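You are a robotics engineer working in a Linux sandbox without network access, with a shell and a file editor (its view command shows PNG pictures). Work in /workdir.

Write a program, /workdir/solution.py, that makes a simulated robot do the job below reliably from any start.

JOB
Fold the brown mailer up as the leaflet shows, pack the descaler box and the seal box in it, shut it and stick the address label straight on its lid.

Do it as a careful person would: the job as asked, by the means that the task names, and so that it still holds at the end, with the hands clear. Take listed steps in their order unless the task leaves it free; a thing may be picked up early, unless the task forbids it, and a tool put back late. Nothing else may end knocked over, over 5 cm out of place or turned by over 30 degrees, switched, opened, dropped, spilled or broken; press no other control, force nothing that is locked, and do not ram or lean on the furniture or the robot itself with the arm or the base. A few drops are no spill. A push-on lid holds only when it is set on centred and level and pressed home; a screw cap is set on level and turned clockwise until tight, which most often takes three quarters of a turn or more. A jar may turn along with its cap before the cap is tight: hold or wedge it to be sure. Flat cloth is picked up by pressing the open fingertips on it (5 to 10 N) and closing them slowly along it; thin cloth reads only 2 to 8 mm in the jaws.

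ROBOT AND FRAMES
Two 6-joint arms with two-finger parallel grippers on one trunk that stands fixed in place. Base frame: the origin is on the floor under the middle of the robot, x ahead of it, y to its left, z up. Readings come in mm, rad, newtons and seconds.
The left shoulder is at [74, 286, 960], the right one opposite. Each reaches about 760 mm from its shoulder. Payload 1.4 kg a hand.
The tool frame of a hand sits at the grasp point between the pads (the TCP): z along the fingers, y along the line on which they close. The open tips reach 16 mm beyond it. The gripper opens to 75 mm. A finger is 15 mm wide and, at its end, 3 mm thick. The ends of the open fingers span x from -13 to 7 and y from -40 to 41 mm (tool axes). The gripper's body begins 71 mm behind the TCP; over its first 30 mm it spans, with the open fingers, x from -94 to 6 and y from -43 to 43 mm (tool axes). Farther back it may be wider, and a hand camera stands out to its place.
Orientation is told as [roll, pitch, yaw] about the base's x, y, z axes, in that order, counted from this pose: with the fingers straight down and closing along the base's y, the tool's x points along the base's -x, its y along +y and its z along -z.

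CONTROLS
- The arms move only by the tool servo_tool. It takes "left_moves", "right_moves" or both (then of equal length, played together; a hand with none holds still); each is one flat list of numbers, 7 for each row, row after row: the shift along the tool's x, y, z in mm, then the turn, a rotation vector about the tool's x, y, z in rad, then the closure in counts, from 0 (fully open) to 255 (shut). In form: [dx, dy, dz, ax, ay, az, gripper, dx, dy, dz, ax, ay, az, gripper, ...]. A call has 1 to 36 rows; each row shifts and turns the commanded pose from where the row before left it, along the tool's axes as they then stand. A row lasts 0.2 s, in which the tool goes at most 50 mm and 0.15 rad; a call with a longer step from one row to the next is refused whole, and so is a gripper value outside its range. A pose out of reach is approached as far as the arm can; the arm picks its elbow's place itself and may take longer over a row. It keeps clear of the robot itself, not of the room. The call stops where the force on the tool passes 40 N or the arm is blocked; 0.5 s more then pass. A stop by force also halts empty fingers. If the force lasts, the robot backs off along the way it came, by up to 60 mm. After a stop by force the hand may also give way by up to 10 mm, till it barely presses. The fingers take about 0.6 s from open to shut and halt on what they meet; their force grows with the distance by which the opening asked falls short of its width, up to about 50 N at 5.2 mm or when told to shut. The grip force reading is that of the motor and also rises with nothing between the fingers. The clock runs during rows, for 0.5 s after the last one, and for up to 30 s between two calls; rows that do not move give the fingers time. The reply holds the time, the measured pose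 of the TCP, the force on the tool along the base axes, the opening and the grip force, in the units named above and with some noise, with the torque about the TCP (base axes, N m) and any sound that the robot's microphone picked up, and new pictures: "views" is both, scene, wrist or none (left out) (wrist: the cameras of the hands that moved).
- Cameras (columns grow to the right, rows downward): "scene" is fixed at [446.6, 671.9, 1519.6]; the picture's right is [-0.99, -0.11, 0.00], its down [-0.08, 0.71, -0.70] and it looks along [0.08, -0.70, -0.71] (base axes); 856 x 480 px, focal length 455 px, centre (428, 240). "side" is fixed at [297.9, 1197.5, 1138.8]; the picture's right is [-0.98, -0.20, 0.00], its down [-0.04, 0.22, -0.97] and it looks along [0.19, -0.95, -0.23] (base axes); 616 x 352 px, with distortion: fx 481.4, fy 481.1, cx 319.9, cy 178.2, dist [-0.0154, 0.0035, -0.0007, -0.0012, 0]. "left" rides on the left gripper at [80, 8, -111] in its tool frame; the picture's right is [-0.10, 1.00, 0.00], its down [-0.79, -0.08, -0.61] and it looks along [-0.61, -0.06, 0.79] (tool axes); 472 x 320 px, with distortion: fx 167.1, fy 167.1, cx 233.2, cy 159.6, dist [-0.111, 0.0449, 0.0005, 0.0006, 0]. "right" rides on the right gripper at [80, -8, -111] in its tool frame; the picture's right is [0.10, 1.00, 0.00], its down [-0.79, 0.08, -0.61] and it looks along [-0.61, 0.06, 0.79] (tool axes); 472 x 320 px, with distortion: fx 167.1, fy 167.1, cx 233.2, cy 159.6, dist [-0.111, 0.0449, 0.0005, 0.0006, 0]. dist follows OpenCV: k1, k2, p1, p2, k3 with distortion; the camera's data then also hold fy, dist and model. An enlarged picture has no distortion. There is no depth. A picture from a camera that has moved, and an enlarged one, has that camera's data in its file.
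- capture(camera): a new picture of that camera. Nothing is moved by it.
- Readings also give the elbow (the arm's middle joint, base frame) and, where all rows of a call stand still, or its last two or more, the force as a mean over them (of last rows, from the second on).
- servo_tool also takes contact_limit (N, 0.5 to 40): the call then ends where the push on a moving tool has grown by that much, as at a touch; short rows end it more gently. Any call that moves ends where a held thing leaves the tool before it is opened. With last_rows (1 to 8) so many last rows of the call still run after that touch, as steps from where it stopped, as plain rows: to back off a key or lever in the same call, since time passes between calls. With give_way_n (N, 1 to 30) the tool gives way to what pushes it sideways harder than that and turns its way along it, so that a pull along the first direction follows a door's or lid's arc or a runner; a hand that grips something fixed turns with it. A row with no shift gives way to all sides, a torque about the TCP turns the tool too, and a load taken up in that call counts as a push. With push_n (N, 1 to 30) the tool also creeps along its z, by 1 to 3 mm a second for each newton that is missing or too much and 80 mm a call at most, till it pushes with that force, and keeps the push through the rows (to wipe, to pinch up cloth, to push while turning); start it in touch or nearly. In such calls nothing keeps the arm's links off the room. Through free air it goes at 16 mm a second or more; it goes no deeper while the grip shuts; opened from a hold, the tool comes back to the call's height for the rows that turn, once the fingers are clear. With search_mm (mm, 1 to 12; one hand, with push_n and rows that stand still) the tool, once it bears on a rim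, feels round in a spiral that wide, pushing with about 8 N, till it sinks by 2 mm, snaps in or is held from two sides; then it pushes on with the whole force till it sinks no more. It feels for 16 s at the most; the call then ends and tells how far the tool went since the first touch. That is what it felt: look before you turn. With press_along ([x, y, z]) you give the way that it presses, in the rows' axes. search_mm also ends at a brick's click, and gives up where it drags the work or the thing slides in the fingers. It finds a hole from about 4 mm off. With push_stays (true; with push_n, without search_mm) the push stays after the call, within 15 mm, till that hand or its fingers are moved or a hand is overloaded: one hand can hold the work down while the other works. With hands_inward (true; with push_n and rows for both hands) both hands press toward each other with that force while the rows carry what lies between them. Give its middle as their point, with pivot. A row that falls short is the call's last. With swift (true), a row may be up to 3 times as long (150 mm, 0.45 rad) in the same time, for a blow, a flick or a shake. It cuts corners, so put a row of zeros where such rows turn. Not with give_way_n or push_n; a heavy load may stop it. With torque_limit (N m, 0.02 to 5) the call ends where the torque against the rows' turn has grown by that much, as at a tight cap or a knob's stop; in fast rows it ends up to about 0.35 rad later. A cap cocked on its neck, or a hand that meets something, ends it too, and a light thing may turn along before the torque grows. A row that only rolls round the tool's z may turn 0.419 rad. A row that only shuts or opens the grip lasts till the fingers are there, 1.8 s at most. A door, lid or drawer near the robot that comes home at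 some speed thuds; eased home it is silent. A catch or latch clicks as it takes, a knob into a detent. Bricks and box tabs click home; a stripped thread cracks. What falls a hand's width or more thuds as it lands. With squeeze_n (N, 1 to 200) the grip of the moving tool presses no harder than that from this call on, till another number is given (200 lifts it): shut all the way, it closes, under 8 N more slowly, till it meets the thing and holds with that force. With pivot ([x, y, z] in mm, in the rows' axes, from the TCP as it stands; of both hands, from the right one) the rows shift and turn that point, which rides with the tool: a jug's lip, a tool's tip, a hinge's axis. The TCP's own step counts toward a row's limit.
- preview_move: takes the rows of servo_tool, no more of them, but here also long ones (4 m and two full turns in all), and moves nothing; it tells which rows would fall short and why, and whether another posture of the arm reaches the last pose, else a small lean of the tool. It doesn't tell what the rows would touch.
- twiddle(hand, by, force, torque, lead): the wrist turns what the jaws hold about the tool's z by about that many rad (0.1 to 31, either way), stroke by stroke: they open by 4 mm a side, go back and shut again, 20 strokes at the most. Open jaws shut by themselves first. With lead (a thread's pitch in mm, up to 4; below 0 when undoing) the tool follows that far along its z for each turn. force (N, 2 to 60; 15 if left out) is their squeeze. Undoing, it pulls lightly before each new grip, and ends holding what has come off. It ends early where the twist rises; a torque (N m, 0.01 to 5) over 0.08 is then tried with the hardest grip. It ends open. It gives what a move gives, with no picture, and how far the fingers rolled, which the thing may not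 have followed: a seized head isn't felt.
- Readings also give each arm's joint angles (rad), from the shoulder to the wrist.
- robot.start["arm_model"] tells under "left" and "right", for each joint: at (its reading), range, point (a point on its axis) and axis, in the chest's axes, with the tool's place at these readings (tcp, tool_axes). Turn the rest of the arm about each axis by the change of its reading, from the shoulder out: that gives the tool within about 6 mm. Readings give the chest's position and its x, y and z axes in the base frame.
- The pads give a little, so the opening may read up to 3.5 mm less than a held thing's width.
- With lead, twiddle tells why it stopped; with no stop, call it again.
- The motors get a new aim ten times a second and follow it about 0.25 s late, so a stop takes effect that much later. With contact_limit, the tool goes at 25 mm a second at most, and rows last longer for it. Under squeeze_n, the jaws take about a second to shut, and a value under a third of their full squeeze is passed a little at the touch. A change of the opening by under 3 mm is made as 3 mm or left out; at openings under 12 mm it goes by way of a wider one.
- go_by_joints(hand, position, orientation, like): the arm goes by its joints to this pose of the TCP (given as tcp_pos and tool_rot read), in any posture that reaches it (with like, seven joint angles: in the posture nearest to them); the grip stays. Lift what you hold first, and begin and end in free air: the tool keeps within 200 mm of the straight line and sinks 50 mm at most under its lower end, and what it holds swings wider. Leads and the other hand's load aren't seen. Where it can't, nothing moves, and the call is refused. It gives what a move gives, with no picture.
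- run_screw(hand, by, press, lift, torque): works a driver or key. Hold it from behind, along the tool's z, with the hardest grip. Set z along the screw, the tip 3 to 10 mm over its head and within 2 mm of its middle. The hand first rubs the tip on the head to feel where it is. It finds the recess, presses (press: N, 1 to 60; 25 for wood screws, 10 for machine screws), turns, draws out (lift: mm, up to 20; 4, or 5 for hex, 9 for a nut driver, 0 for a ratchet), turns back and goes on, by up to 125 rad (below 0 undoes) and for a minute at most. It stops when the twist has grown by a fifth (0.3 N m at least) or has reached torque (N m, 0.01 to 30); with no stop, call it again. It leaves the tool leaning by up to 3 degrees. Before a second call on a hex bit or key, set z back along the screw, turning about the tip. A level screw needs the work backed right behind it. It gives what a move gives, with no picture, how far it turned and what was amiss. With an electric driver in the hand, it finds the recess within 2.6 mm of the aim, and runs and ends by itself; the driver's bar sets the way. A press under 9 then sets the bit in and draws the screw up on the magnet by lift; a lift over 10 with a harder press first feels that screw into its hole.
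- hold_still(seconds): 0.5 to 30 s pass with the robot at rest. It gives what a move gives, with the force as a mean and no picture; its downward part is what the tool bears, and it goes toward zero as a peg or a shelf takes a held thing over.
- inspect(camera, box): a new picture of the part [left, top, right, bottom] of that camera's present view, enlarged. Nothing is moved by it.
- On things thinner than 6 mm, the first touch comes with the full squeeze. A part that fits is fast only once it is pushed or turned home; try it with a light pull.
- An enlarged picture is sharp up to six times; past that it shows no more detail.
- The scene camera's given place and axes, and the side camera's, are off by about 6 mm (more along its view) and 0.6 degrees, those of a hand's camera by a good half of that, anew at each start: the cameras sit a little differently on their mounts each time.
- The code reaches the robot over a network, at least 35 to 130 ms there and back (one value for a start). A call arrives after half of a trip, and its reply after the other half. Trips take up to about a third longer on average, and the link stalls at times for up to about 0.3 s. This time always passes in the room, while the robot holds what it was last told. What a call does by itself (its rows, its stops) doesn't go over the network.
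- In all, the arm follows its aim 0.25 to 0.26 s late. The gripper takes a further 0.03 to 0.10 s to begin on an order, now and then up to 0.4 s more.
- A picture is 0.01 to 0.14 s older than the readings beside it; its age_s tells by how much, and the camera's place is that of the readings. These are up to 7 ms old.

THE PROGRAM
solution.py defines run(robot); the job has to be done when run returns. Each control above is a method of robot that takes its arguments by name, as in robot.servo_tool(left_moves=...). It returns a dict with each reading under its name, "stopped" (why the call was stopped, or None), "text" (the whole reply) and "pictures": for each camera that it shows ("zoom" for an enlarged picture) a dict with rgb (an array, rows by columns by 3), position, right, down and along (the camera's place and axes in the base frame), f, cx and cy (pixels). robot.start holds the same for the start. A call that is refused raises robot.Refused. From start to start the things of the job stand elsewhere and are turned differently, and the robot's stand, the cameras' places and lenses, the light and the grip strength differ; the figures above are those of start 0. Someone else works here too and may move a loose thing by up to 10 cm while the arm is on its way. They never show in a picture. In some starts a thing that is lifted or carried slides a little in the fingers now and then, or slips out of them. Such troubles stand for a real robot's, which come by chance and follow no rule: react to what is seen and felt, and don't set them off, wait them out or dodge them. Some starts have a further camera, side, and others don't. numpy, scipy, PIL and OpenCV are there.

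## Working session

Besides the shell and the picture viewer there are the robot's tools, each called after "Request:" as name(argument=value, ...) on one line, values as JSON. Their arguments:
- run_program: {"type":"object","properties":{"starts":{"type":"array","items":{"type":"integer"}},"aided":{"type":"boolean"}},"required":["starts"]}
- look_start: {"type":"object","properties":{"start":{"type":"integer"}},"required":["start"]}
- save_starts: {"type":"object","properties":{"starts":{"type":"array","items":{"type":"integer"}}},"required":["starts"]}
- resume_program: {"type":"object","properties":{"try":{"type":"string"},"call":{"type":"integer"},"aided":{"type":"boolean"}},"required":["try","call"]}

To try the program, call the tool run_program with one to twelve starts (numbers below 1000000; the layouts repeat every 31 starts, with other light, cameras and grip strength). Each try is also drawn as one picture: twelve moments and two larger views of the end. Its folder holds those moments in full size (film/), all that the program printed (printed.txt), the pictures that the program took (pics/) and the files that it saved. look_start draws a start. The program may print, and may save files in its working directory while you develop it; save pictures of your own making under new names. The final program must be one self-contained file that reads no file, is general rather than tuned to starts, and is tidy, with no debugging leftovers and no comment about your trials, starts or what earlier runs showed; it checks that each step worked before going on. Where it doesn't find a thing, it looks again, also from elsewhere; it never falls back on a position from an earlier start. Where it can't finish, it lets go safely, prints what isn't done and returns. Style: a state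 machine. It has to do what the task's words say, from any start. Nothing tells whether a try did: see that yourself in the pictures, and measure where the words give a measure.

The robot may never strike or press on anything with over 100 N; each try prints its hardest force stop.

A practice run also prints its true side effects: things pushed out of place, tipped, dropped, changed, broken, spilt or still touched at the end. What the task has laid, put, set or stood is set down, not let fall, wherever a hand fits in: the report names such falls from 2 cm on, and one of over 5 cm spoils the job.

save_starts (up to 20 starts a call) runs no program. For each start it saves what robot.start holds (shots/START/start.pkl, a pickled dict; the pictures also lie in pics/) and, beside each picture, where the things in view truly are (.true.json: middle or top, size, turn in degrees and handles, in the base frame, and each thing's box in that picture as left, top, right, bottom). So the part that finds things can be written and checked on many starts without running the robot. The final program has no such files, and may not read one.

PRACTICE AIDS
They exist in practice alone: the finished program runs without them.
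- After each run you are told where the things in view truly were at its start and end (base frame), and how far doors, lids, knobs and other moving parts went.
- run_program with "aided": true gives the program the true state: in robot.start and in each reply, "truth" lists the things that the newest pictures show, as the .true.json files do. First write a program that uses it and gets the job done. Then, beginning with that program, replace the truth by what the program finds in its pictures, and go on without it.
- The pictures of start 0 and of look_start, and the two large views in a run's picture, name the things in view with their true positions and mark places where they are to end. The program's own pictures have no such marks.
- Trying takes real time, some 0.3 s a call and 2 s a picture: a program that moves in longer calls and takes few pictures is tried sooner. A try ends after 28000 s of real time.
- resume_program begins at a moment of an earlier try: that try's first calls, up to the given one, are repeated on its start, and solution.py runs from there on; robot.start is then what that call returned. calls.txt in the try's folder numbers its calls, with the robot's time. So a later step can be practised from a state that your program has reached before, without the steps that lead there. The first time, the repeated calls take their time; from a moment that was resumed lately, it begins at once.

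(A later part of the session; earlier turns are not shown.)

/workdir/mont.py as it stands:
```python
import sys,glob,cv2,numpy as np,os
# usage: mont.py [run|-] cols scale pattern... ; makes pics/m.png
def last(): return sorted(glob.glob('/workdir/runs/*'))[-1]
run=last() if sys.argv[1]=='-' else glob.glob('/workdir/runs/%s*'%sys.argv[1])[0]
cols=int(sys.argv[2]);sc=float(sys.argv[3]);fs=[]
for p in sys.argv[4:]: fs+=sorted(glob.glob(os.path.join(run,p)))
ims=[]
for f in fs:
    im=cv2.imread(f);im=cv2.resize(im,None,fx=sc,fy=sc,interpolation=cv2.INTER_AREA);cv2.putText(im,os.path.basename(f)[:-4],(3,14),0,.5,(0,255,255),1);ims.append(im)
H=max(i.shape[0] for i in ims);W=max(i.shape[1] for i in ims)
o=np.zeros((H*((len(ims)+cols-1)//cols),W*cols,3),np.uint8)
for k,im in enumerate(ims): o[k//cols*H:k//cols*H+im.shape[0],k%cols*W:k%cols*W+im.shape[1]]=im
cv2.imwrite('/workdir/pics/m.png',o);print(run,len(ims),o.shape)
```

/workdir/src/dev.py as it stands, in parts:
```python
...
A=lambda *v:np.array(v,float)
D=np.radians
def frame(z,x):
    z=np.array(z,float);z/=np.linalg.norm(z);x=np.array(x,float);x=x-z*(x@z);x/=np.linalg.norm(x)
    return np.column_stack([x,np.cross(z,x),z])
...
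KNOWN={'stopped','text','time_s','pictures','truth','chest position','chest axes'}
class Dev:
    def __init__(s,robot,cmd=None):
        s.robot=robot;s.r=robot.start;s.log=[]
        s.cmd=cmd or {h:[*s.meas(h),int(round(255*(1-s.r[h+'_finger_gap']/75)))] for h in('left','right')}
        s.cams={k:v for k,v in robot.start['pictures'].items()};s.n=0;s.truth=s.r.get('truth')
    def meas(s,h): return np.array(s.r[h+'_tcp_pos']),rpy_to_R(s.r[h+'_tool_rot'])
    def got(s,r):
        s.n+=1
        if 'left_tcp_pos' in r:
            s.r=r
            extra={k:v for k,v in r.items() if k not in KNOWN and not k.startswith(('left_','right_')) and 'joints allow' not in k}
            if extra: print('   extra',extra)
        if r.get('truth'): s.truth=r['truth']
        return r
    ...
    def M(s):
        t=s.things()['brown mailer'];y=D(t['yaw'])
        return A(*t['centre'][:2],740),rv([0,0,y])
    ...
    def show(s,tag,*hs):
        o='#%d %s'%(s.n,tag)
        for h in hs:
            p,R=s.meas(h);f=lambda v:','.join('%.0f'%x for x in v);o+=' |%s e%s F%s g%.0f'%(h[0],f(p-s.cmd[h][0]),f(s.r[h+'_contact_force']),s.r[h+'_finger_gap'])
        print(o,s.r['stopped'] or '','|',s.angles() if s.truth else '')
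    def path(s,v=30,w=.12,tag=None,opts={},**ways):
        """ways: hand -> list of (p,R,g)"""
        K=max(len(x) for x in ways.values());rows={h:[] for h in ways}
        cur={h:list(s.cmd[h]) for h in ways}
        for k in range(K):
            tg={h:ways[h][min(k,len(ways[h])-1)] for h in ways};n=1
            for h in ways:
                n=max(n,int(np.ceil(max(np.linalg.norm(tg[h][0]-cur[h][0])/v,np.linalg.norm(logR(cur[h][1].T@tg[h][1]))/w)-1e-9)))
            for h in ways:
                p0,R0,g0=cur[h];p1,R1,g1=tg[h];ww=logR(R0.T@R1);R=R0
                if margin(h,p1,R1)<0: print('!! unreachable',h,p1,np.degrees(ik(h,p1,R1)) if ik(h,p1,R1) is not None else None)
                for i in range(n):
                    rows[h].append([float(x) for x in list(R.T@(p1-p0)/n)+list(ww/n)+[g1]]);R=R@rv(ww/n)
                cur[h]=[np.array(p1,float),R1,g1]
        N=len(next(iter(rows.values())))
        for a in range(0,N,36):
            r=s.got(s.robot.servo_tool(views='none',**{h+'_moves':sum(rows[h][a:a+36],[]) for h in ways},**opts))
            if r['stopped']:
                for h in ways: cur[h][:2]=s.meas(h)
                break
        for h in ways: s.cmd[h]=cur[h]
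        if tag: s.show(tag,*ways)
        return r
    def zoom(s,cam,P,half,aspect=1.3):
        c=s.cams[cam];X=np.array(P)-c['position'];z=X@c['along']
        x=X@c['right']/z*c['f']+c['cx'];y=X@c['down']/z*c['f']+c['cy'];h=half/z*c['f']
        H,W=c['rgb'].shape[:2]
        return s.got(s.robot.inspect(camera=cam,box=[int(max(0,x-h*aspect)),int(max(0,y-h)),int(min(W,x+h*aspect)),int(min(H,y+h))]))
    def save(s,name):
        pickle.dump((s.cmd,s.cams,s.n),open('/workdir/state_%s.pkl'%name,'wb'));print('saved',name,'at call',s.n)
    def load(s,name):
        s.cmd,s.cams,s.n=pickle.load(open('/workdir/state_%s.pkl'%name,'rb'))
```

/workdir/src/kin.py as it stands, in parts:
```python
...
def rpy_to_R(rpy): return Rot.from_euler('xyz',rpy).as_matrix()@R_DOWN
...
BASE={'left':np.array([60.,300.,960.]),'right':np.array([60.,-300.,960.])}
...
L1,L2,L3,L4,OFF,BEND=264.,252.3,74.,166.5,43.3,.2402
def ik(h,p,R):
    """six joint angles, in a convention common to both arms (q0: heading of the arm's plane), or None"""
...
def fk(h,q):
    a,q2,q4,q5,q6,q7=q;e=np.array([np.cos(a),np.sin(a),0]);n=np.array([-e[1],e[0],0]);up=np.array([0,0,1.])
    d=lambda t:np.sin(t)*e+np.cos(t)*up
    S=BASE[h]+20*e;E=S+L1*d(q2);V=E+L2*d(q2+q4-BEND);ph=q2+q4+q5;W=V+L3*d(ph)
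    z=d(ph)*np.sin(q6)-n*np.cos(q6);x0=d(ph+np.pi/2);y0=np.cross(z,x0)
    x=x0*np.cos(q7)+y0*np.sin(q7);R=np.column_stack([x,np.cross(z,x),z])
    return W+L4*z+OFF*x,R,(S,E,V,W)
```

Request:
run_program(starts=[0], aided=true)

```text
start 0: the program ran to its end; ended at 29 s after 28 calls; force stops 0; side effects: sp box is still touched; picture: runs/008_start0/film.png
truly, at the start (base frame, mm): brown mailer middle [424.0, 115.0, 741.0], turned -84.0 degrees; descaler box middle [561.0, -416.0, 762.0], turned -17.0 degrees; brown mailer inside top [428.0, 115.0, 743.0], turned -84.0 degrees; seal box middle [586.0, -335.0, 761.0], turned -17.0 degrees; address label middle [616.0, -241.0, 827.0], turned -17.0 degrees; brown mailer right front ear middle [345.0, -16.0, 741.0], turned to -0.0 degrees (shut 90.0, open 0.0); brown mailer front wall middle [332.0, 106.0, 741.0], turned to 0.0 degrees (shut 90.0, open 0.0); brown mailer right outer wall middle [437.0, -15.0, 741.0], turned to 0.0 degrees (shut 90.0, open 0.0); brown mailer right wall top middle [440.0, -49.0, 741.0], turned to 0.0 degrees (shut 90.0, open 0.0); brown mailer left front ear middle [321.0, 228.0, 741.0], turned to -0.0 degrees (shut 90.0, open 0.0); brown mailer right inner wall middle [443.0, -84.0, 741.0], turned to 0.0 degrees (shut 90.0, open 0.0); brown mailer left outer wall middle [412.0, 244.0, 741.0], turned to 0.0 degrees (shut 90.0, open 0.0); brown mailer right back ear middle [527.0, 2.0, 741.0], turned to 0.0 degrees (shut 90.0, open 0.0); brown mailer back wall middle [517.0, 124.0, 741.0], turned to -0.0 degrees (shut 90.0, open 0.0); brown mailer left wall top middle [408.0, 279.0, 741.0], turned to 0.0 degrees (shut 90.0, open 0.0); brown mailer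 left inner wall middle [405.0, 313.0, 741.0], turned to 0.0 degrees (shut 90.0, open 0.0)
truly, at the end (base frame, mm): brown mailer middle [435.0, 118.0, 741.0], turned -84.0 degrees; descaler box middle [561.0, -416.0, 762.0], turned -17.0 degrees; brown mailer inside top [439.0, 119.0, 743.0], turned -84.0 degrees; seal box middle [586.0, -335.0, 761.0], turned -17.0 degrees; address label middle [616.0, -241.0, 827.0], turned -17.0 degrees; brown mailer left inner wall middle [414.0, 316.0, 742.0], turned to -0.0 degrees (shut 90.0, open 0.0); brown mailer left wall top middle [418.0, 282.0, 742.0], turned to -0.0 degrees (shut 90.0, open 0.0); brown mailer right outer wall middle [449.0, -11.0, 742.0], turned to 0.0 degrees (shut 90.0, open 0.0); brown mailer left outer wall middle [421.0, 247.0, 742.0], turned to 0.0 degrees (shut 90.0, open 0.0); brown mailer front wall middle [343.0, 108.0, 742.0], turned to 0.0 degrees (shut 90.0, open 0.0); brown mailer back wall middle [528.0, 128.0, 742.0], turned to 0.0 degrees (shut 90.0, open 0.0); brown mailer right wall top middle [452.0, -46.0, 742.0], turned to -0.0 degrees (shut 90.0, open 0.0); brown mailer right front ear middle [357.0, -13.0, 742.0], turned to 0.0 degrees (shut 90.0, open 0.0); brown mailer right back ear middle [539.0, 6.0, 742.0], turned to 0.0 degrees (shut 90.0, open 0.0); brown mailer left front ear middle [331.0, 230.0, 742.0], turned to 0.0 degrees (shut 90.0, open 0.0); brown mailer left back ear middle [513.0, 250.0, 742.0], turned to 0.0 degrees (shut 90.0, open 0.0)
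truly, parts that move: brown mailer right front ear turns from 90 (shut) to 0 (open) degrees: -0 at the start, -0 to -0 on the way, 0 at the end; brown mailer front wall turns from 90 (shut) to 0 (open) degrees: 0 at the start, 0 to 0 on the way, 0 at the end; brown mailer right outer wall turns from 90 (shut) to 0 (open) degrees: 0 at the start, 0 to 0 on the way, 0 at the end; brown mailer right wall top turns from 90 (shut) to 0 (open) degrees: 0 at the start, 0 to 0 on the way, -0 at the end; brown mailer left front ear turns from 90 (shut) to 0 (open) degrees: -0 at the start, -0 to -0 on the way, 0 at the end; brown mailer right inner wall turns from 90 (shut) to 0 (open) degrees: 0 at the start, 0 to 0 on the way, -0 at the end; brown mailer left outer wall turns from 90 (shut) to 0 (open) degrees: 0 at the start, 0 to 0 on the way, 0 at the end; brown mailer right back ear turns from 90 (shut) to 0 (open) degrees: 0 at the start, 0 to 0 on the way, 0 at the end
#1 above |l e-1,0,2 F-1,0,0 g75 |r e-0,0,2 F-3,-2,0 g0  | 424,115,741 y-84 t0 
#2 r20 |r e-1,2,3 F-0,-1,1 g0  | 424,115,741 y-84 t0 
#3 r10 |r e-0,2,2 F-0,-0,0 g0  | 424,115,741 y-84 t0 
#4 r5 |r e0,2,7 F-1,-1,1 g0  | 425,115,742 y-84 t0 
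#5 r0 |r e2,3,11 F-1,-0,2 g0  | 426,116,741 y-85 t0 
#6 r-5 |r e5,5,15 F-2,-3,4 g0  | 429,118,742 y-85 t0 
#7 r-10 |r e8,6,20 F-4,-3,5 g0  | 431,120,741 y-85 t0 
#8 r-15 |r e9,8,25 F-2,-2,6 g0  | 433,121,741 y-85 t0 
#9 l20 |l e1,1,2 F-0,0,1 g75  | 433,121,741 y-85 t0 
#10 l10 |l e1,0,1 F-0,1,-0 g75  | 433,121,741 y-85 t0 
#11 l5 |l e1,1,1 F-0,-0,-0 g75  | 433,121,741 y-85 t0 
#12 l0 |l e1,1,6 F-1,1,3 g75  | 433,121,741 y-85 t0 
#13 l-5 |l e1,1,11 F-1,-0,4 g75  | 433,121,741 y-85 t0 
#15 u-245 |l e1,9,11 F-0,5,4 g75  | 433,121,741 y-85 t0 
#16 u-235 |l e1,15,10 F-0,6,5 g75  | 433,122,741 y-85 t0 
#17 u-230 |l e2,16,11 F-1,7,5 g75  | 433,122,741 y-85 t0 
#18 u-225 |l e4,16,10 F-0,5,6 g75  | 434,122,741 y-85 t0 
#19 u-220 |l e4,17,10 F1,9,6 g75  | 434,122,741 y-85 t0 
#21 u-220 z0 |l e3,16,5 F1,6,5 g75  | 434,122,741 y-85 t0 
#22 u-220 z5 |l e2,9,0 F1,3,0 g75  | 435,119,741 y-84 t0 
#23 u-219 z10 |l e-0,8,-4 F2,5,-0 g75  | 435,119,741 y-84 t0 
#24 u-216 z20 |l e-1,1,-5 F1,0,-0 g75  | 435,118,741 y-84 t0 
#25 u-210 z30 |l e-0,2,-3 F0,0,-1 g75  | 435,118,741 y-84 t0 
#26 u-200 z40 |l e-0,2,-2 F-0,1,-1 g75  | 435,118,741 y-84 t0 
#27 end  | 435,118,741 y-84 t0 
saved a at call 28
```

```bash
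cd /workdir; python3 mont.py - 2 .8 'pics/*zoom.png' 'pics/0[1-9]*left.png'
```

```text
/workdir/runs/008_start0 4 (768, 1370, 3)
```

View /workdir/pics/m.png

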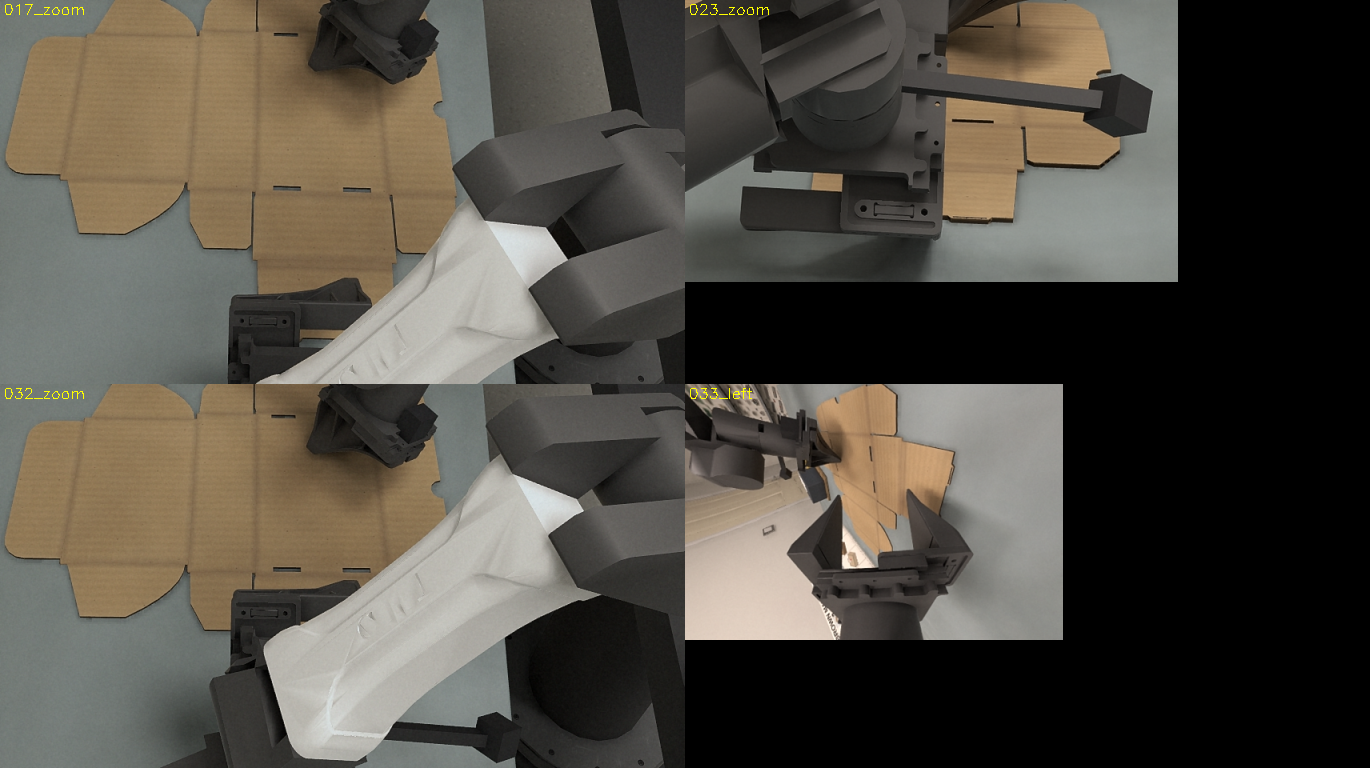

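```bash
cd /workdir; cat >> src/kin.py <<'EOF'
def jac(h,q):
    p,R,(S,E,V,W)=fk(h,q);a=q[0];n=np.array([-np.sin(a),np.cos(a),0]);ph=q[1]+q[2]+q[3]
    e=np.array([np.cos(a),np.sin(a),0]);x0=np.cos(ph)*e-np.sin(ph)*np.array([0,0,1.])
    d=(W-V)/L3;z=R[:,2];dz=d*np.cos(q[4])+n*np.sin(q[4]);a6=np.cross(z,dz)
    ax=[np.array([0,0,1.]),n,n,n,a6,z];pt=[BASE[h],S,E,V,W,W]
    return np.array([np.r_[np.cross(x,p-c),x] for x,c in zip(ax,pt)]).T
KP=np.array([80,80,80,10,10,10.])*1000
def loaded(h,p,R,F,at=np.zeros(3)):
    """command under which the tool stands at (p,R) and exerts force F at tool point 'at'"""
    q=ik(h,p,R);J=jac(h,q);w=np.r_[F,np.cross(R@at,F)]
    return fk(h,q+J.T@w/KP)[:2]
EOF
python3 - <<'EOF'
s=open('src/dev.py').read()
s=s.replace("""        if tag: s.show(tag,*ways)
""","""        s.log.append(({h:list(c) for h,c in s.cmd.items()},{k:v for k,v in s.r.items() if k!='pictures'},list(ways)))
        if tag: s.show(tag,*ways)
""")
s=s.replace("""print('saved',name,'at call',s.n)""","""print('saved',name,'at call',s.n);pickle.dump(s.log,open('log.pkl','wb'))""")
open('src/dev.py','w').write(s)
EOF
cat > solution.py <<'EOF'
import sys; sys.path.insert(0,'/workdir/src')
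from dev import *
def run(robot):
    d=Dev(robot);O,M=d.M();W=lambda *p:O+M@A(*p);U,V,Z=M.T
    Rr=frame(-Z+.45*A(.7,.7,0),A(.7,-.7,0))
    tip=A(0,0,16)
    t=D(15);Rl=frame(U*np.sin(t)-Z*np.cos(t),-V)
    lo=A(0,37.5*np.sign(-Rl[2,1]),16)
    L=lambda u,z,F=A(0,0,0),g=0:(*loaded('left',W(u,0,z)-Rl@lo,Rl,F,lo),g)
    Rp=lambda z,f=0:(*loaded('right',W(40,0,z)-Rr@tip,Rr,-Z*f,tip),255)
    d.path(left=[L(-255,90),L(-245,30)],right=[(A(330,-200,950),Rr,255),Rp(60),Rp(20)],tag='above')
    for f in (0,4,8,12,16): d.path(right=[Rp(8,f)],v=10,tag='r%d'%f)
    for z in (10,5,0,-3): d.path(left=[L(-245,z)],v=10,tag='l%d'%z)
    for f in (0,3,6): d.path(left=[L(-230,-3,U*f)],v=5,tag='f%d'%f)
    for z in (0,3,6,10,15,20,30): d.path(left=[L(-230+z*z/264,z,U*6)],v=3,tag='z%d'%z)
    d.zoom('side',W(-200,0,30),80)
    d.got(robot.capture(camera='left'))
    d.save('a')
EOF
```

```text
(no output)
```

Request:
run_program(starts=[0], aided=true)

```text
start 0: the program ran to its end; ended at 28 s after 22 calls; force stops 0; side effects: sp box is still touched; sp box left inner is still touched; picture: runs/009_start0/film.png
truly, at the start (base frame, mm): brown mailer middle [424.0, 115.0, 741.0], turned -84.0 degrees; descaler box middle [561.0, -416.0, 762.0], turned -17.0 degrees; brown mailer inside top [428.0, 115.0, 743.0], turned -84.0 degrees; seal box middle [586.0, -335.0, 761.0], turned -17.0 degrees; address label middle [616.0, -241.0, 827.0], turned -17.0 degrees; brown mailer right front ear middle [345.0, -16.0, 741.0], turned to -0.0 degrees (shut 90.0, open 0.0); brown mailer front wall middle [332.0, 106.0, 741.0], turned to 0.0 degrees (shut 90.0, open 0.0); brown mailer right outer wall middle [437.0, -15.0, 741.0], turned to 0.0 degrees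 (shut 90.0, open 0.0); brown mailer right wall top middle [440.0, -49.0, 741.0], turned to 0.0 degrees (shut 90.0, open 0.0); brown mailer left front ear middle [321.0, 228.0, 741.0], turned to -0.0 degrees (shut 90.0, open 0.0); brown mailer right inner wall middle [443.0, -84.0, 741.0], turned to 0.0 degrees (shut 90.0, open 0.0); brown mailer left outer wall middle [412.0, 244.0, 741.0], turned to 0.0 degrees (shut 90.0, open 0.0); brown mailer right back ear middle [527.0, 2.0, 741.0], turned to 0.0 degrees (shut 90.0, open 0.0); brown mailer back wall middle [517.0, 124.0, 741.0], turned to -0.0 degrees (shut 90.0, open 0.0); brown mailer left wall top middle [408.0, 279.0, 741.0], turned to 0.0 degrees (shut 90.0, open 0.0); brown mailer left inner wall middle [405.0, 313.0, 741.0], turned to 0.0 degrees (shut 90.0, open 0.0)
truly, at the end (base frame, mm): brown mailer middle [424.0, 115.0, 741.0], turned -84.0 degrees; descaler box middle [561.0, -416.0, 762.0], turned -17.0 degrees; brown mailer inside top [428.0, 115.0, 743.0], turned -84.0 degrees; seal box middle [586.0, -335.0, 761.0], turned -17.0 degrees; address label middle [616.0, -241.0, 827.0], turned -17.0 degrees; brown mailer left inner wall middle [405.0, 311.0, 759.0], turned to 6.3 degrees (shut 90.0, open 0.0); brown mailer left wall top middle [408.0, 278.0, 748.0], turned to 6.7 degrees (shut 90.0, open 0.0); brown mailer left outer wall middle [412.0, 244.0, 745.0], turned to 5.5 degrees (shut 90.0, open 0.0); brown mailer right outer wall middle [437.0, -15.0, 741.0], turned to 0.0 degrees (shut 90.0, open 0.0); brown mailer front wall middle [332.0, 106.0, 741.0], turned to 0.0 degrees (shut 90.0, open 0.0); brown mailer back wall middle [517.0, 123.0, 741.0], turned to 0.0 degrees (shut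 90.0, open 0.0); brown mailer right wall top middle [440.0, -50.0, 741.0], turned to -0.0 degrees (shut 90.0, open 0.0); brown mailer right front ear middle [345.0, -16.0, 741.0], turned to 0.0 degrees (shut 90.0, open 0.0); brown mailer right back ear middle [527.0, 2.0, 741.0], turned to 0.0 degrees (shut 90.0, open 0.0); brown mailer left back ear middle [504.0, 245.0, 742.0], turned to 0.0 degrees (shut 90.0, open 0.0); brown mailer left front ear middle [321.0, 228.0, 742.0], turned to 0.0 degrees (shut 90.0, open 0.0)
truly, parts that move: brown mailer right front ear turns from 90 (shut) to 0 (open) degrees: -0 at the start, -0 to -0 on the way, 0 at the end; brown mailer front wall turns from 90 (shut) to 0 (open) degrees: 0 at the start, 0 to 0 on the way, 0 at the end; brown mailer right outer wall turns from 90 (shut) to 0 (open) degrees: 0 at the start, 0 to 0 on the way, 0 at the end; brown mailer right wall top turns from 90 (shut) to 0 (open) degrees: 0 at the start, 0 to 0 on the way, -0 at the end; brown mailer left front ear turns from 90 (shut) to 0 (open) degrees: -0 at the start, -0 to -0 on the way, 0 at the end; brown mailer right inner wall turns from 90 (shut) to 0 (open) degrees: 0 at the start, 0 to 0 on the way, 0 at the end; brown mailer left outer wall turns from 90 (shut) to 0 (open) degrees: 0 at the start, 0 to 5.5 on the way, 5.5 at the end; brown mailer right back ear turns from 90 (shut) to 0 (open) degrees: 0 at the start, 0 to 0 on the way, 0 at the end
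#1 above |l e2,1,3 F0,1,0 g75 |r e-1,2,3 F-1,1,1 g0  | 424,115,741 y-84 t0 
#2 r0 |r e-1,1,4 F-1,-2,2 g0  | 424,115,741 y-84 t0 
#3 r4 |r e12,15,23 F0,0,5 g0  | 424,115,741 y-84 t0 
#4 r8 |r e28,28,40 F-1,-0,8 g0  | 424,115,741 y-84 t0 
#5 r12 |r e43,42,56 F0,2,12 g0  | 424,115,741 y-84 t0 
#6 r16 |r e58,58,71 F1,2,15 g0  | 424,115,741 y-84 t0 
#7 l10 |l e2,0,2 F0,0,0 g75  | 424,115,741 y-84 t0 
#8 l5 |l e2,-0,3 F0,-0,-0 g75  | 424,115,741 y-84 t0 
#9 l0 |l e3,-0,2 F-0,-0,-0 g75  | 424,115,741 y-84 t0 
#10 l-3 |l e2,-0,3 F0,-0,3 g75  | 424,115,741 y-84 t0 
#11 f0 |l e2,7,3 F2,0,-0 g75  | 424,115,741 y-84 t0 
#12 f3 |l e3,10,1 F2,3,1 g75  | 424,115,741 y-84 t0 
#13 f6 |l e2,23,-2 F0,4,2 g75  | 424,115,741 y-84 t0 
#14 z0 |l e2,23,-4 F1,4,-0 g75  | 424,115,741 y-84 t0 
#15 z3 |l e2,23,-7 F1,4,1 g75  | 424,115,741 y-84 t0 
#16 z6 |l e2,23,-9 F-1,5,-1 g75  | 424,115,741 y-84 t0 
#17 z10 |l e2,24,-7 F1,3,0 g75  | 424,115,741 y-84 t0 LO=2 LT=1
#18 z15 |l e2,24,-8 F-0,4,-1 g75  | 424,115,741 y-84 t0 LI=1 LO=3 LT=2
#19 z20 |l e1,24,-8 F0,4,0 g75  | 424,115,741 y-84 t0 LI=2 LO=4 LT=3
#20 z30 |l e1,23,-8 F-1,6,1 g75  | 424,115,741 y-84 t0 LI=6 LO=5 LT=6
saved a at call 22
```

```bash
cd /workdir; cat > idk.py <<'EOF'
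import sys,glob,pickle; sys.path.insert(0,'/workdir/src')
from kin import *
np.set_printoptions(precision=2,suppress=True,linewidth=200)
X=[];Y=[]
for f in sorted(glob.glob('runs/*/log.pkl')):
  for cmd,r,hs in pickle.load(open(f,'rb')):
    for h in hs:
        q=ik(h,np.array(r[h+'_tcp_pos']),rpy_to_R(r[h+'_tool_rot']));qc=ik(h,*cmd[h][:2])
        if q is None or qc is None or r['stopped']: continue
        tau=jac(h,q).T@np.r_[r[h+'_contact_force'],np.array(r[h+'_ft_torque'])*1000]/1000
        X.append(q-qc);Y.append(tau)
X=np.array(X);Y=np.array(Y)
for j in range(6):
    k=X[:,j]@Y[:,j]/(X[:,j]@X[:,j]);print(j,'K',round(k,1),'res',np.std(Y[:,j]-k*X[:,j]).round(2),'max dq',np.abs(X[:,j]).max().round(3))
EOF
python3 idk.py; ls $(ls -d runs/* | tail -1); python3 mont.py - 2 .8 'pics/*zoom.png' 'pics/0[1-9]*left.png'
```

```text
0 K 67.9 res 0.29 max dq 0.023
1 K 77.4 res 0.45 max dq 0.099
2 K 76.8 res 0.36 max dq 0.064
3 K 12.4 res 0.23 max dq 0.138
4 K 8.6 res 0.12 max dq 0.094
5 K 9.4 res 0.05 max dq 0.026
calls.txt
film
film.png
log.pkl
pics
printed.txt
solution.py
/workdir/runs/009_start0 2 (282, 986, 3)
```

```bash
cd /workdir
cat > solution.py <<'EOF'
import sys; sys.path.insert(0,'/workdir/src')
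from dev import *
def run(robot):
    d=Dev(robot);d.load('a');O,M=d.M();W=lambda *p:O+M@A(*p);U,V,Z=M.T
    def L(u,z,F=A(0,0,0),t=15,g=0):
        t=D(t);Rl=frame(U*np.sin(t)-Z*np.cos(t),-V)
        lo=A(0,(37.5 if g==0 else 0)*np.sign(-Rl[2,1]),16)
        return (*loaded('left',W(u,0,z)-Rl@lo,Rl,F,lo),g)
    for u,z in ((-220,40),(-212,55)): d.path(left=[L(u,z,U*3)],v=3,tag='z%d'%z)
    d.path(left=[L(-250,55)],v=10,tag='released')
    d.got(robot.hold_still(seconds=5));d.show('5s')
    d.path(left=[L(-260,40,t=50,g=255),L(-250,8,t=50,g=255)],v=10,tag='under')
    def arc(a,r=45): return L(-97.5-r*np.cos(D(a))-4*np.sin(D(a)),1.5+r*np.sin(D(a))-4*np.cos(D(a)),t=55,g=255)
    d.path(left=[L(-170,8,t=55,g=255)],v=10,tag='in')
    a0=20
    for a in (45,70,90,110,130,150):
        d.path(left=[arc(x) for x in np.arange(a0,a+1,5)],v=10,tag='arc%d'%a)
        if a in(90,130): d.zoom('side',W(-100,0,50),100)
        a0=max(15,a-55)
        d.path(left=[arc(x) for x in np.arange(a,a0-1,-5)],v=10,tag='  back')
    d.got(robot.hold_still(seconds=20));d.show('20s')
    d.save('b')
EOF
```

```text
(no output)
```

Request:
resume_program(try="009_start0", call=22, aided=true)

```text
start 0: the program ran to its end; ended at 103 s after 21 calls; force stops 0; side effects: sp box is still touched; picture: runs/010_start0/film.png
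truly, at the start (base frame, mm): brown mailer middle [424.0, 115.0, 741.0], turned -84.0 degrees; descaler box middle [561.0, -416.0, 762.0], turned -17.0 degrees; brown mailer inside top [428.0, 115.0, 743.0], turned -84.0 degrees; seal box middle [586.0, -335.0, 761.0], turned -17.0 degrees; address label middle [616.0, -241.0, 827.0], turned -17.0 degrees; brown mailer right front ear middle [345.0, -16.0, 741.0], turned to -0.0 degrees (shut 90.0, open 0.0); brown mailer front wall middle [332.0, 106.0, 741.0], turned to 0.0 degrees (shut 90.0, open 0.0); brown mailer right outer wall middle [437.0, -15.0, 741.0], turned to 0.0 degrees (shut 90.0, open 0.0); brown mailer right wall top middle [440.0, -49.0, 741.0], turned to 0.0 degrees (shut 90.0, open 0.0); brown mailer left front ear middle [321.0, 228.0, 741.0], turned to -0.0 degrees (shut 90.0, open 0.0); brown mailer right inner wall middle [443.0, -84.0, 741.0], turned to 0.0 degrees (shut 90.0, open 0.0); brown mailer left outer wall middle [412.0, 244.0, 741.0], turned to 0.0 degrees (shut 90.0, open 0.0); brown mailer right back ear middle [527.0, 2.0, 741.0], turned to 0.0 degrees (shut 90.0, open 0.0); brown mailer back wall middle [517.0, 124.0, 741.0], turned to -0.0 degrees (shut 90.0, open 0.0); brown mailer left wall top middle [408.0, 279.0, 741.0], turned to 0.0 degrees (shut 90.0, open 0.0); brown mailer left inner wall middle [405.0, 313.0, 741.0], turned to 0.0 degrees (shut 90.0, open 0.0)
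truly, at the end (base frame, mm): brown mailer middle [426.0, 107.0, 741.0], turned -86.0 degrees; descaler box middle [561.0, -416.0, 762.0], turned -17.0 degrees; brown mailer inside top [430.0, 108.0, 743.0], turned -86.0 degrees; seal box middle [586.0, -335.0, 761.0], turned -17.0 degrees; address label middle [616.0, -241.0, 827.0], turned -17.0 degrees; brown mailer left outer wall middle [416.0, 237.0, 742.0], turned to 0.0 degrees (shut 90.0, open 0.0); brown mailer left wall top middle [413.0, 272.0, 742.0], turned to -0.0 degrees (shut 90.0, open 0.0); brown mailer right outer wall middle [435.0, -22.0, 742.0], turned to 0.0 degrees (shut 90.0, open 0.0); brown mailer left inner wall middle [411.0, 306.0, 742.0], turned to -0.0 degrees (shut 90.0, open 0.0); brown mailer left front ear middle [325.0, 222.0, 742.0], turned to 0.0 degrees (shut 90.0, open 0.0); brown mailer front wall middle [333.0, 100.0, 742.0], turned to 0.0 degrees (shut 90.0, open 0.0); brown mailer back wall middle [518.0, 114.0, 741.0], turned to 0.0 degrees (shut 90.0, open 0.0); brown mailer left back ear middle [508.0, 236.0, 742.0], turned to 0.0 degrees (shut 90.0, open 0.0); brown mailer right wall top middle [438.0, -57.0, 742.0], turned to -0.0 degrees (shut 90.0, open 0.0); brown mailer right front ear middle [343.0, -22.0, 742.0], turned to 0.0 degrees (shut 90.0, open 0.0); brown mailer right back ear middle [526.0, -8.0, 742.0], turned to 0.0 degrees (shut 90.0, open 0.0)
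truly, parts that move: brown mailer right front ear turns from 90 (shut) to 0 (open) degrees: -0 at the start, -0 to -0 on the way, 0 at the end; brown mailer front wall turns from 90 (shut) to 0 (open) degrees: 0 at the start, 0 to 0 on the way, 0 at the end; brown mailer right outer wall turns from 90 (shut) to 0 (open) degrees: 0 at the start, 0 to 0 on the way, 0 at the end; brown mailer right wall top turns from 90 (shut) to 0 (open) degrees: 0 at the start, 0 to 0 on the way, -0 at the end; brown mailer left front ear turns from 90 (shut) to 0 (open) degrees: -0 at the start, -0 to -0 on the way, 0 at the end; brown mailer right inner wall turns from 90 (shut) to 0 (open) degrees: 0 at the start, 0 to 0 on the way, -0 at the end; brown mailer left outer wall turns from 90 (shut) to 0 (open) degrees: 0 at the start, 0 to 5.5 on the way, 0 at the end; brown mailer right back ear turns from 90 (shut) to 0 (open) degrees: 0 at the start, 0 to 0 on the way, 0 at the end
#23 z40 |l e1,6,-4 F0,-0,-1 g75  | 424,115,741 y-84 t0 
#24 z55 |l e-1,4,-4 F0,0,-0 g75  | 424,115,741 y-84 t0 
#25 released |l e2,-3,2 F2,0,0 g75  | 424,115,741 y-84 t0 
#26 5s  | 424,114,741 y-84 t0 
#27 under |l e0,1,3 F-0,1,1 g0  | 424,114,741 y-84 t0 
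#28 in |l e-2,-1,1 F0,-0,0 g0  | 426,107,741 y-86 t0 
#29 arc45 |l e-1,1,-2 F2,0,-2 g0  | 426,107,741 y-86 t0 
#30   back |l e0,-3,1 F-2,-1,2 g0  | 426,107,741 y-86 t0 
#31 arc70 |l e-1,0,-2 F2,2,-1 g0  | 426,107,741 y-86 t0 
#32   back |l e0,-2,3 F-1,-1,1 g0  | 426,107,741 y-86 t0 
#33 arc90 |l e-1,1,-2 F0,0,-0 g0  | 426,107,741 y-86 t0 
#35   back |l e-1,-3,2 F-2,0,0 g0  | 426,107,741 y-86 t0 
#36 arc110 |l e1,1,-3 F-1,1,-0 g0  | 426,107,741 y-86 t0 
#37   back |l e1,-1,2 F-0,0,2 g0  | 426,107,741 y-86 t0 
#38 arc130 |l e-1,3,-2 F0,1,-1 g0  | 426,107,741 y-86 t0 
#40   back |l e-0,-0,1 F-1,0,0 g0  | 426,107,741 y-86 t0 
#41 arc150 |l e2,1,1 F1,0,1 g0  | 426,107,741 y-86 t0 
#42   back |l e-1,-1,-2 F-0,-0,1 g0  | 426,107,741 y-86 t0 
#43 20s  | 426,107,741 y-86 t0 
saved b at call 43
```

```bash
cd /workdir; cat > solution.py <<'EOF'
import sys; sys.path.insert(0,'/workdir/src')
from dev import *
def run(robot):
    d=Dev(robot);O,M=d.M();W=lambda *p:O+M@A(*p);U,V,Z=M.T
    Rr=frame(-Z+.45*A(.7,.7,0),A(.7,-.7,0))
    tip=A(0,0,16)
    def L(v,z,F=A(0,0,0),t=12,g=0,u=-50):
        t=D(t);Rl=frame(V*np.sin(t)-Z*np.cos(t),-U)
        lo=A(0,(37.5 if g==0 else 0)*np.sign(-Rl[2,1]),16)
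        return (*loaded('left',W(u,v,z)-Rl@lo,Rl,F,lo),g)
    Rp=lambda z,f=0:(*loaded('right',W(60,20,z)-Rr@tip,Rr,-Z*f,tip),255)
    d.path(left=[L(-135,90),L(-135,30)],right=[(A(330,-200,950),Rr,255),Rp(60),Rp(20),Rp(8),Rp(8,14)],tag='above')
    d.path(left=[L(-135,-3)],v=10,tag='down')
    d.path(left=[L(-123,-3,V*6)],v=5,tag='push')
    for a0 in (0,15,30,45):
        d.path(left=[L(-61.5-61.5*np.cos(D(a)),61.5*np.sin(D(a)),6*(V*np.cos(D(a))-Z*np.sin(D(a))),t=12+a*.7) for a in range(a0+5,a0+16,5)],v=3,tag='a%d'%(a0+15))
    d.got(robot.capture(camera='left'))
    d.path(left=[L(-125,75,t=50)],v=10,tag='rel')
    d.path(left=[L(-150,60,t=50,g=255),L(-140,8,t=55,g=255)],v=10,tag='under')
    def arc(a,r=45): return L(-61.5-r*np.cos(D(a))-4*np.sin(D(a)),1.5+r*np.sin(D(a))-4*np.cos(D(a)),t=55,g=255)
    a0=20
    for a in (70,90,110,130,150):
        d.path(left=[arc(x) for x in np.arange(a0,a+1,5)],v=10,tag='arc%d'%a)
        if a in(90,130): d.zoom('side',W(0,-60,50),100)
        a0=max(15,a-60)
        d.path(left=[arc(x) for x in np.arange(a,a0-1,-5)],v=10,tag='  back')
    d.got(robot.hold_still(seconds=20));d.show('20s')
    d.save('b')
EOF
```

```text
(no output)
```

Request:
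run_program(starts=[0], aided=true)

```text
start 0: the program ran to its end; ended at 78 s after 24 calls; force stops 0; side effects: none; picture: runs/011_start0/film.png
truly, at the start (base frame, mm): brown mailer middle [424.0, 115.0, 741.0], turned -84.0 degrees; descaler box middle [561.0, -416.0, 762.0], turned -17.0 degrees; brown mailer inside top [428.0, 115.0, 743.0], turned -84.0 degrees; seal box middle [586.0, -335.0, 761.0], turned -17.0 degrees; address label middle [616.0, -241.0, 827.0], turned -17.0 degrees; brown mailer right front ear middle [345.0, -16.0, 741.0], turned to -0.0 degrees (shut 90.0, open 0.0); brown mailer front wall middle [332.0, 106.0, 741.0], turned to 0.0 degrees (shut 90.0, open 0.0); brown mailer right outer wall middle [437.0, -15.0, 741.0], turned to 0.0 degrees (shut 90.0, open 0.0); brown mailer right wall top middle [440.0, -49.0, 741.0], turned to 0.0 degrees (shut 90.0, open 0.0); brown mailer left front ear middle [321.0, 228.0, 741.0], turned to -0.0 degrees (shut 90.0, open 0.0); brown mailer right inner wall middle [443.0, -84.0, 741.0], turned to 0.0 degrees (shut 90.0, open 0.0); brown mailer left outer wall middle [412.0, 244.0, 741.0], turned to 0.0 degrees (shut 90.0, open 0.0); brown mailer right back ear middle [527.0, 2.0, 741.0], turned to 0.0 degrees (shut 90.0, open 0.0); brown mailer back wall middle [517.0, 124.0, 741.0], turned to -0.0 degrees (shut 90.0, open 0.0); brown mailer left wall top middle [408.0, 279.0, 741.0], turned to 0.0 degrees (shut 90.0, open 0.0); brown mailer left inner wall middle [405.0, 313.0, 741.0], turned to 0.0 degrees (shut 90.0, open 0.0)
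truly, at the end (base frame, mm): brown mailer middle [424.0, 115.0, 741.0], turned -84.0 degrees; descaler box middle [561.0, -416.0, 762.0], turned -17.0 degrees; brown mailer inside top [428.0, 115.0, 743.0], turned -84.0 degrees; seal box middle [586.0, -335.0, 761.0], turned -17.0 degrees; address label middle [616.0, -241.0, 827.0], turned -17.0 degrees; brown mailer right outer wall middle [437.0, -15.0, 741.0], turned to 0.0 degrees (shut 90.0, open 0.0); brown mailer right wall top middle [440.0, -49.0, 741.0], turned to 0.0 degrees (shut 90.0, open 0.0); brown mailer right front ear middle [345.0, -16.0, 741.0], turned to -0.0 degrees (shut 90.0, open 0.0); brown mailer right inner wall middle [443.0, -84.0, 741.0], turned to 0.0 degrees (shut 90.0, open 0.0); brown mailer right back ear middle [527.0, 2.0, 741.0], turned to 0.0 degrees (shut 90.0, open 0.0); brown mailer front wall middle [332.0, 106.0, 741.0], turned to 0.0 degrees (shut 90.0, open 0.0); brown mailer left front ear middle [321.0, 228.0, 741.0], turned to -0.0 degrees (shut 90.0, open 0.0); brown mailer left outer wall middle [412.0, 244.0, 741.0], turned to 0.0 degrees (shut 90.0, open 0.0); brown mailer left wall top middle [408.0, 279.0, 741.0], turned to 0.0 degrees (shut 90.0, open 0.0); brown mailer back wall middle [517.0, 124.0, 741.0], turned to -0.0 degrees (shut 90.0, open 0.0); brown mailer left inner wall middle [405.0, 313.0, 741.0], turned to 0.0 degrees (shut 90.0, open 0.0)
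truly, parts that move: brown mailer right front ear turns from 90 (shut) to 0 (open) degrees: -0 at the start, -0 to -0 on the way, -0 at the end; brown mailer front wall turns from 90 (shut) to 0 (open) degrees: 0 at the start, 0 to 0 on the way, 0 at the end; brown mailer right outer wall turns from 90 (shut) to 0 (open) degrees: 0 at the start, 0 to 0 on the way, 0 at the end; brown mailer right wall top turns from 90 (shut) to 0 (open) degrees: 0 at the start, 0 to 0 on the way, 0 at the end; brown mailer left front ear turns from 90 (shut) to 0 (open) degrees: -0 at the start, -0 to -0 on the way, -0 at the end; brown mailer right inner wall turns from 90 (shut) to 0 (open) degrees: 0 at the start, 0 to 0 on the way, 0 at the end; brown mailer left outer wall turns from 90 (shut) to 0 (open) degrees: 0 at the start, 0 to 0 on the way, 0 at the end; brown mailer right back ear turns from 90 (shut) to 0 (open) degrees: 0 at the start, 0 to 0 on the way, 0 at the end
   extra {'left hand out of reach, approached as far as the arm can': 'row 30 (row 30: the arm would meet the other arm; short by 5.0 mm and 0.0 rad)', 'right hand out of reach, approached as far as the arm can': 'row 30 (row 30: the arm would meet the other arm; short by 29.0 mm and 0.0 rad)'}
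#2 above |l e1,-2,13 F0,0,1 g75 |r e15,-20,106 F-2,-2,1 g0  | 424,115,741 y-84 t0 
#3 down |l e2,-1,13 F-1,1,1 g75  | 424,115,741 y-84 t0 
   extra {'left hand out of reach, approached as far as the arm can': 'row 4 (row 4: the arm would meet the other arm; short by 4.0 mm and 0.017 rad)'}
#4 push |l e-38,6,0 F-0,0,0 g75  | 424,115,741 y-84 t0 
#5 a15 |l e-35,5,-0 F2,-0,-1 g75  | 424,115,741 y-84 t0 
#6 a30 |l e-32,6,2 F0,0,0 g75  | 424,115,741 y-84 t0 
#7 a45 |l e-30,5,3 F0,-1,0 g75  | 424,115,741 y-84 t0 
#8 a60 |l e-30,4,6 F-0,-0,1 g75  | 424,115,741 y-84 t0 
#10 rel |l e-26,8,6 F1,0,-1 g75  | 424,115,741 y-84 t0 
   extra {'left hand out of reach, approached as far as the arm can': "row 4 (row 4: the arm would meet the robot's body; short by 4.0 mm and 0.0 rad)"}
#11 under |l e-13,4,85 F0,0,0 g0  | 424,115,741 y-84 t0 
#12 arc70 |l e-10,9,70 F1,-0,-1 g0  | 424,115,741 y-84 t0 
#13   back |l e-14,6,78 F0,-1,1 g0  | 424,115,741 y-84 t0 
#14 arc90 |l e-10,8,68 F-0,0,0 g0  | 424,115,741 y-84 t0 
#16   back |l e-13,6,78 F-1,-1,0 g0  | 424,115,741 y-84 t0 
#17 arc110 |l e-11,7,66 F-0,-0,0 g0  | 424,115,741 y-84 t0 
#18   back |l e-10,4,75 F0,3,0 g0  | 424,115,741 y-84 t0 
#19 arc130 |l e-12,7,64 F0,1,0 g0  | 424,115,741 y-84 t0 
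#21   back |l e-8,6,72 F2,-1,0 g0  | 424,115,741 y-84 t0 
#22 arc150 |l e-15,6,63 F-2,2,0 g0  | 424,115,741 y-84 t0 
#23   back |l e-7,5,68 F2,-1,-1 g0  | 424,115,741 y-84 t0 
#24 20s  | 424,115,741 y-84 t0 
saved b at call 24
```

```bash
cd /workdir
python3 - <<'EOF'
s=open('src/dev.py').read()
s=s.replace("""            if r['stopped']:
""","""            if any('out of reach' in k for k in r): raise SystemExit('short at %s'%tag)
            if r['stopped']:
""")
s=s.replace("raise SystemExit(","raise Short(")
s=s.replace("class Dev:","class Short(Exception): pass\nclass Dev:")
open('src/dev.py','w').write(s)
s=open('solution.py').read()
s=s.replace("frame(-Z+.45*A(.7,.7,0),A(.7,-.7,0))","frame(-Z+.7*A(.3,.9,0),A(.9,-.3,0))")
s=s.replace("W(60,20,z)","W(80,40,z)").replace("u=-50","u=-70").replace("t=55","t=35").replace("t=50","t=35").replace("t=12+a*.7","t=12+a*.4")
s=s.replace("    d.path(left=[L(-135,90),L(-135,30)],right=[(A(330,-200,950),Rr,255),Rp(60),Rp(20),Rp(8),Rp(8,14)],tag='above')","""    d.path(left=[(A(300,250,900),d.cmd['left'][1],0),L(-135,90),L(-135,30)],right=[(A(330,-250,930),Rr,255)])
    d.path(right=[Rp(60),Rp(20),Rp(8),Rp(8,14)],tag='above')""")
open('solution.py','w').write(s)
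EOF
```

```text
(no output)
```

Request:
run_program(starts=[0], aided=true)

```text
start 0: the program crashed; ended at 4 s after 1 calls; force stops 0; side effects: none; picture: runs/012_start0/film.png
truly, at the start (base frame, mm): brown mailer middle [424.0, 115.0, 741.0], turned -84.0 degrees; descaler box middle [561.0, -416.0, 762.0], turned -17.0 degrees; brown mailer inside top [428.0, 115.0, 743.0], turned -84.0 degrees; seal box middle [586.0, -335.0, 761.0], turned -17.0 degrees; address label middle [616.0, -241.0, 827.0], turned -17.0 degrees; brown mailer right front ear middle [345.0, -16.0, 741.0], turned to -0.0 degrees (shut 90.0, open 0.0); brown mailer front wall middle [332.0, 106.0, 741.0], turned to 0.0 degrees (shut 90.0, open 0.0); brown mailer right outer wall middle [437.0, -15.0, 741.0], turned to 0.0 degrees (shut 90.0, open 0.0); brown mailer right wall top middle [440.0, -49.0, 741.0], turned to 0.0 degrees (shut 90.0, open 0.0); brown mailer left front ear middle [321.0, 228.0, 741.0], turned to -0.0 degrees (shut 90.0, open 0.0); brown mailer right inner wall middle [443.0, -84.0, 741.0], turned to 0.0 degrees (shut 90.0, open 0.0); brown mailer left outer wall middle [412.0, 244.0, 741.0], turned to 0.0 degrees (shut 90.0, open 0.0); brown mailer right back ear middle [527.0, 2.0, 741.0], turned to 0.0 degrees (shut 90.0, open 0.0); brown mailer back wall middle [517.0, 124.0, 741.0], turned to -0.0 degrees (shut 90.0, open 0.0); brown mailer left wall top middle [408.0, 279.0, 741.0], turned to 0.0 degrees (shut 90.0, open 0.0); brown mailer left inner wall middle [405.0, 313.0, 741.0], turned to 0.0 degrees (shut 90.0, open 0.0)
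truly, at the end (base frame, mm): brown mailer middle [424.0, 115.0, 741.0], turned -84.0 degrees; descaler box middle [561.0, -416.0, 762.0], turned -17.0 degrees; brown mailer inside top [428.0, 115.0, 743.0], turned -84.0 degrees; seal box middle [586.0, -335.0, 761.0], turned -17.0 degrees; address label middle [616.0, -241.0, 827.0], turned -17.0 degrees; brown mailer left front ear middle [321.0, 228.0, 741.0], turned to -0.0 degrees (shut 90.0, open 0.0); brown mailer front wall middle [332.0, 106.0, 741.0], turned to 0.0 degrees (shut 90.0, open 0.0); brown mailer left outer wall middle [412.0, 244.0, 741.0], turned to 0.0 degrees (shut 90.0, open 0.0); brown mailer left wall top middle [408.0, 279.0, 741.0], turned to 0.0 degrees (shut 90.0, open 0.0); brown mailer left inner wall middle [405.0, 313.0, 741.0], turned to 0.0 degrees (shut 90.0, open 0.0); brown mailer right front ear middle [345.0, -16.0, 741.0], turned to -0.0 degrees (shut 90.0, open 0.0); brown mailer left back ear middle [504.0, 245.0, 741.0], turned to 0.0 degrees (shut 90.0, open 0.0); brown mailer back wall middle [517.0, 124.0, 741.0], turned to -0.0 degrees (shut 90.0, open 0.0); brown mailer right outer wall middle [437.0, -15.0, 741.0], turned to 0.0 degrees (shut 90.0, open 0.0); brown mailer right wall top middle [440.0, -49.0, 741.0], turned to 0.0 degrees (shut 90.0, open 0.0); brown mailer right back ear middle [527.0, 2.0, 741.0], turned to 0.0 degrees (shut 90.0, open 0.0)
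truly, parts that move: brown mailer right front ear turns from 90 (shut) to 0 (open) degrees: -0 at the start, -0 to -0 on the way, -0 at the end; brown mailer front wall turns from 90 (shut) to 0 (open) degrees: 0 at the start, 0 to 0 on the way, 0 at the end; brown mailer right outer wall turns from 90 (shut) to 0 (open) degrees: 0 at the start, 0 to 0 on the way, 0 at the end; brown mailer right wall top turns from 90 (shut) to 0 (open) degrees: 0 at the start, 0 to 0 on the way, 0 at the end; brown mailer left front ear turns from 90 (shut) to 0 (open) degrees: -0 at the start, -0 to -0 on the way, -0 at the end; brown mailer right inner wall turns from 90 (shut) to 0 (open) degrees: 0 at the start, 0 to 0 on the way, 0 at the end; brown mailer left outer wall turns from 90 (shut) to 0 (open) degrees: 0 at the start, 0 to 0 on the way, 0 at the end; brown mailer right back ear turns from 90 (shut) to 0 (open) degrees: 0 at the start, 0 to 0 on the way, 0 at the end
!! unreachable right [ 330. -250.  930.] [  -6.8  -15.5  135.9   51.9  122.8 -166.1]
!! unreachable right [ 330. -250.  930.] [  -6.8  -15.5  135.9   51.9  122.8 -166.1]
!! unreachable right [ 330. -250.  930.] [  -6.8  -15.5  135.9   51.9  122.8 -166.1]
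   extra {'right hand out of reach, approached as far as the arm can': 'row 17 (row 17: joint 6 at its end (1 is at the shoulder); short by 9.0 mm and 0.122 rad)'}
Traceback (most recent call last):
  File "solution.py", line 12, in run
    d.path(left=[(A(300,250,900),d.cmd['left'][1],0),L(-135,90),L(-135,30)],right=[(A(330,-250,930),Rr,255)])
    ~~~~~~^^^^^^^^^^^^^^^^^^^^^^^^^^^^^^^^^^^^^^^^^^^^^^^^^^^^^^^^^^^^^^^^^^^^^^^^^^^^^^^^^^^^^^^^^^^^^^^^^^^
  File "/workdir/src/dev.py", line 57, in path
    if any('out of reach' in k for k in r): raise Short('short at %s'%tag)
                                            ^^^^^^^^^^^^^^^^^^^^^^^^^^^^^^
dev.Short: short at None
```

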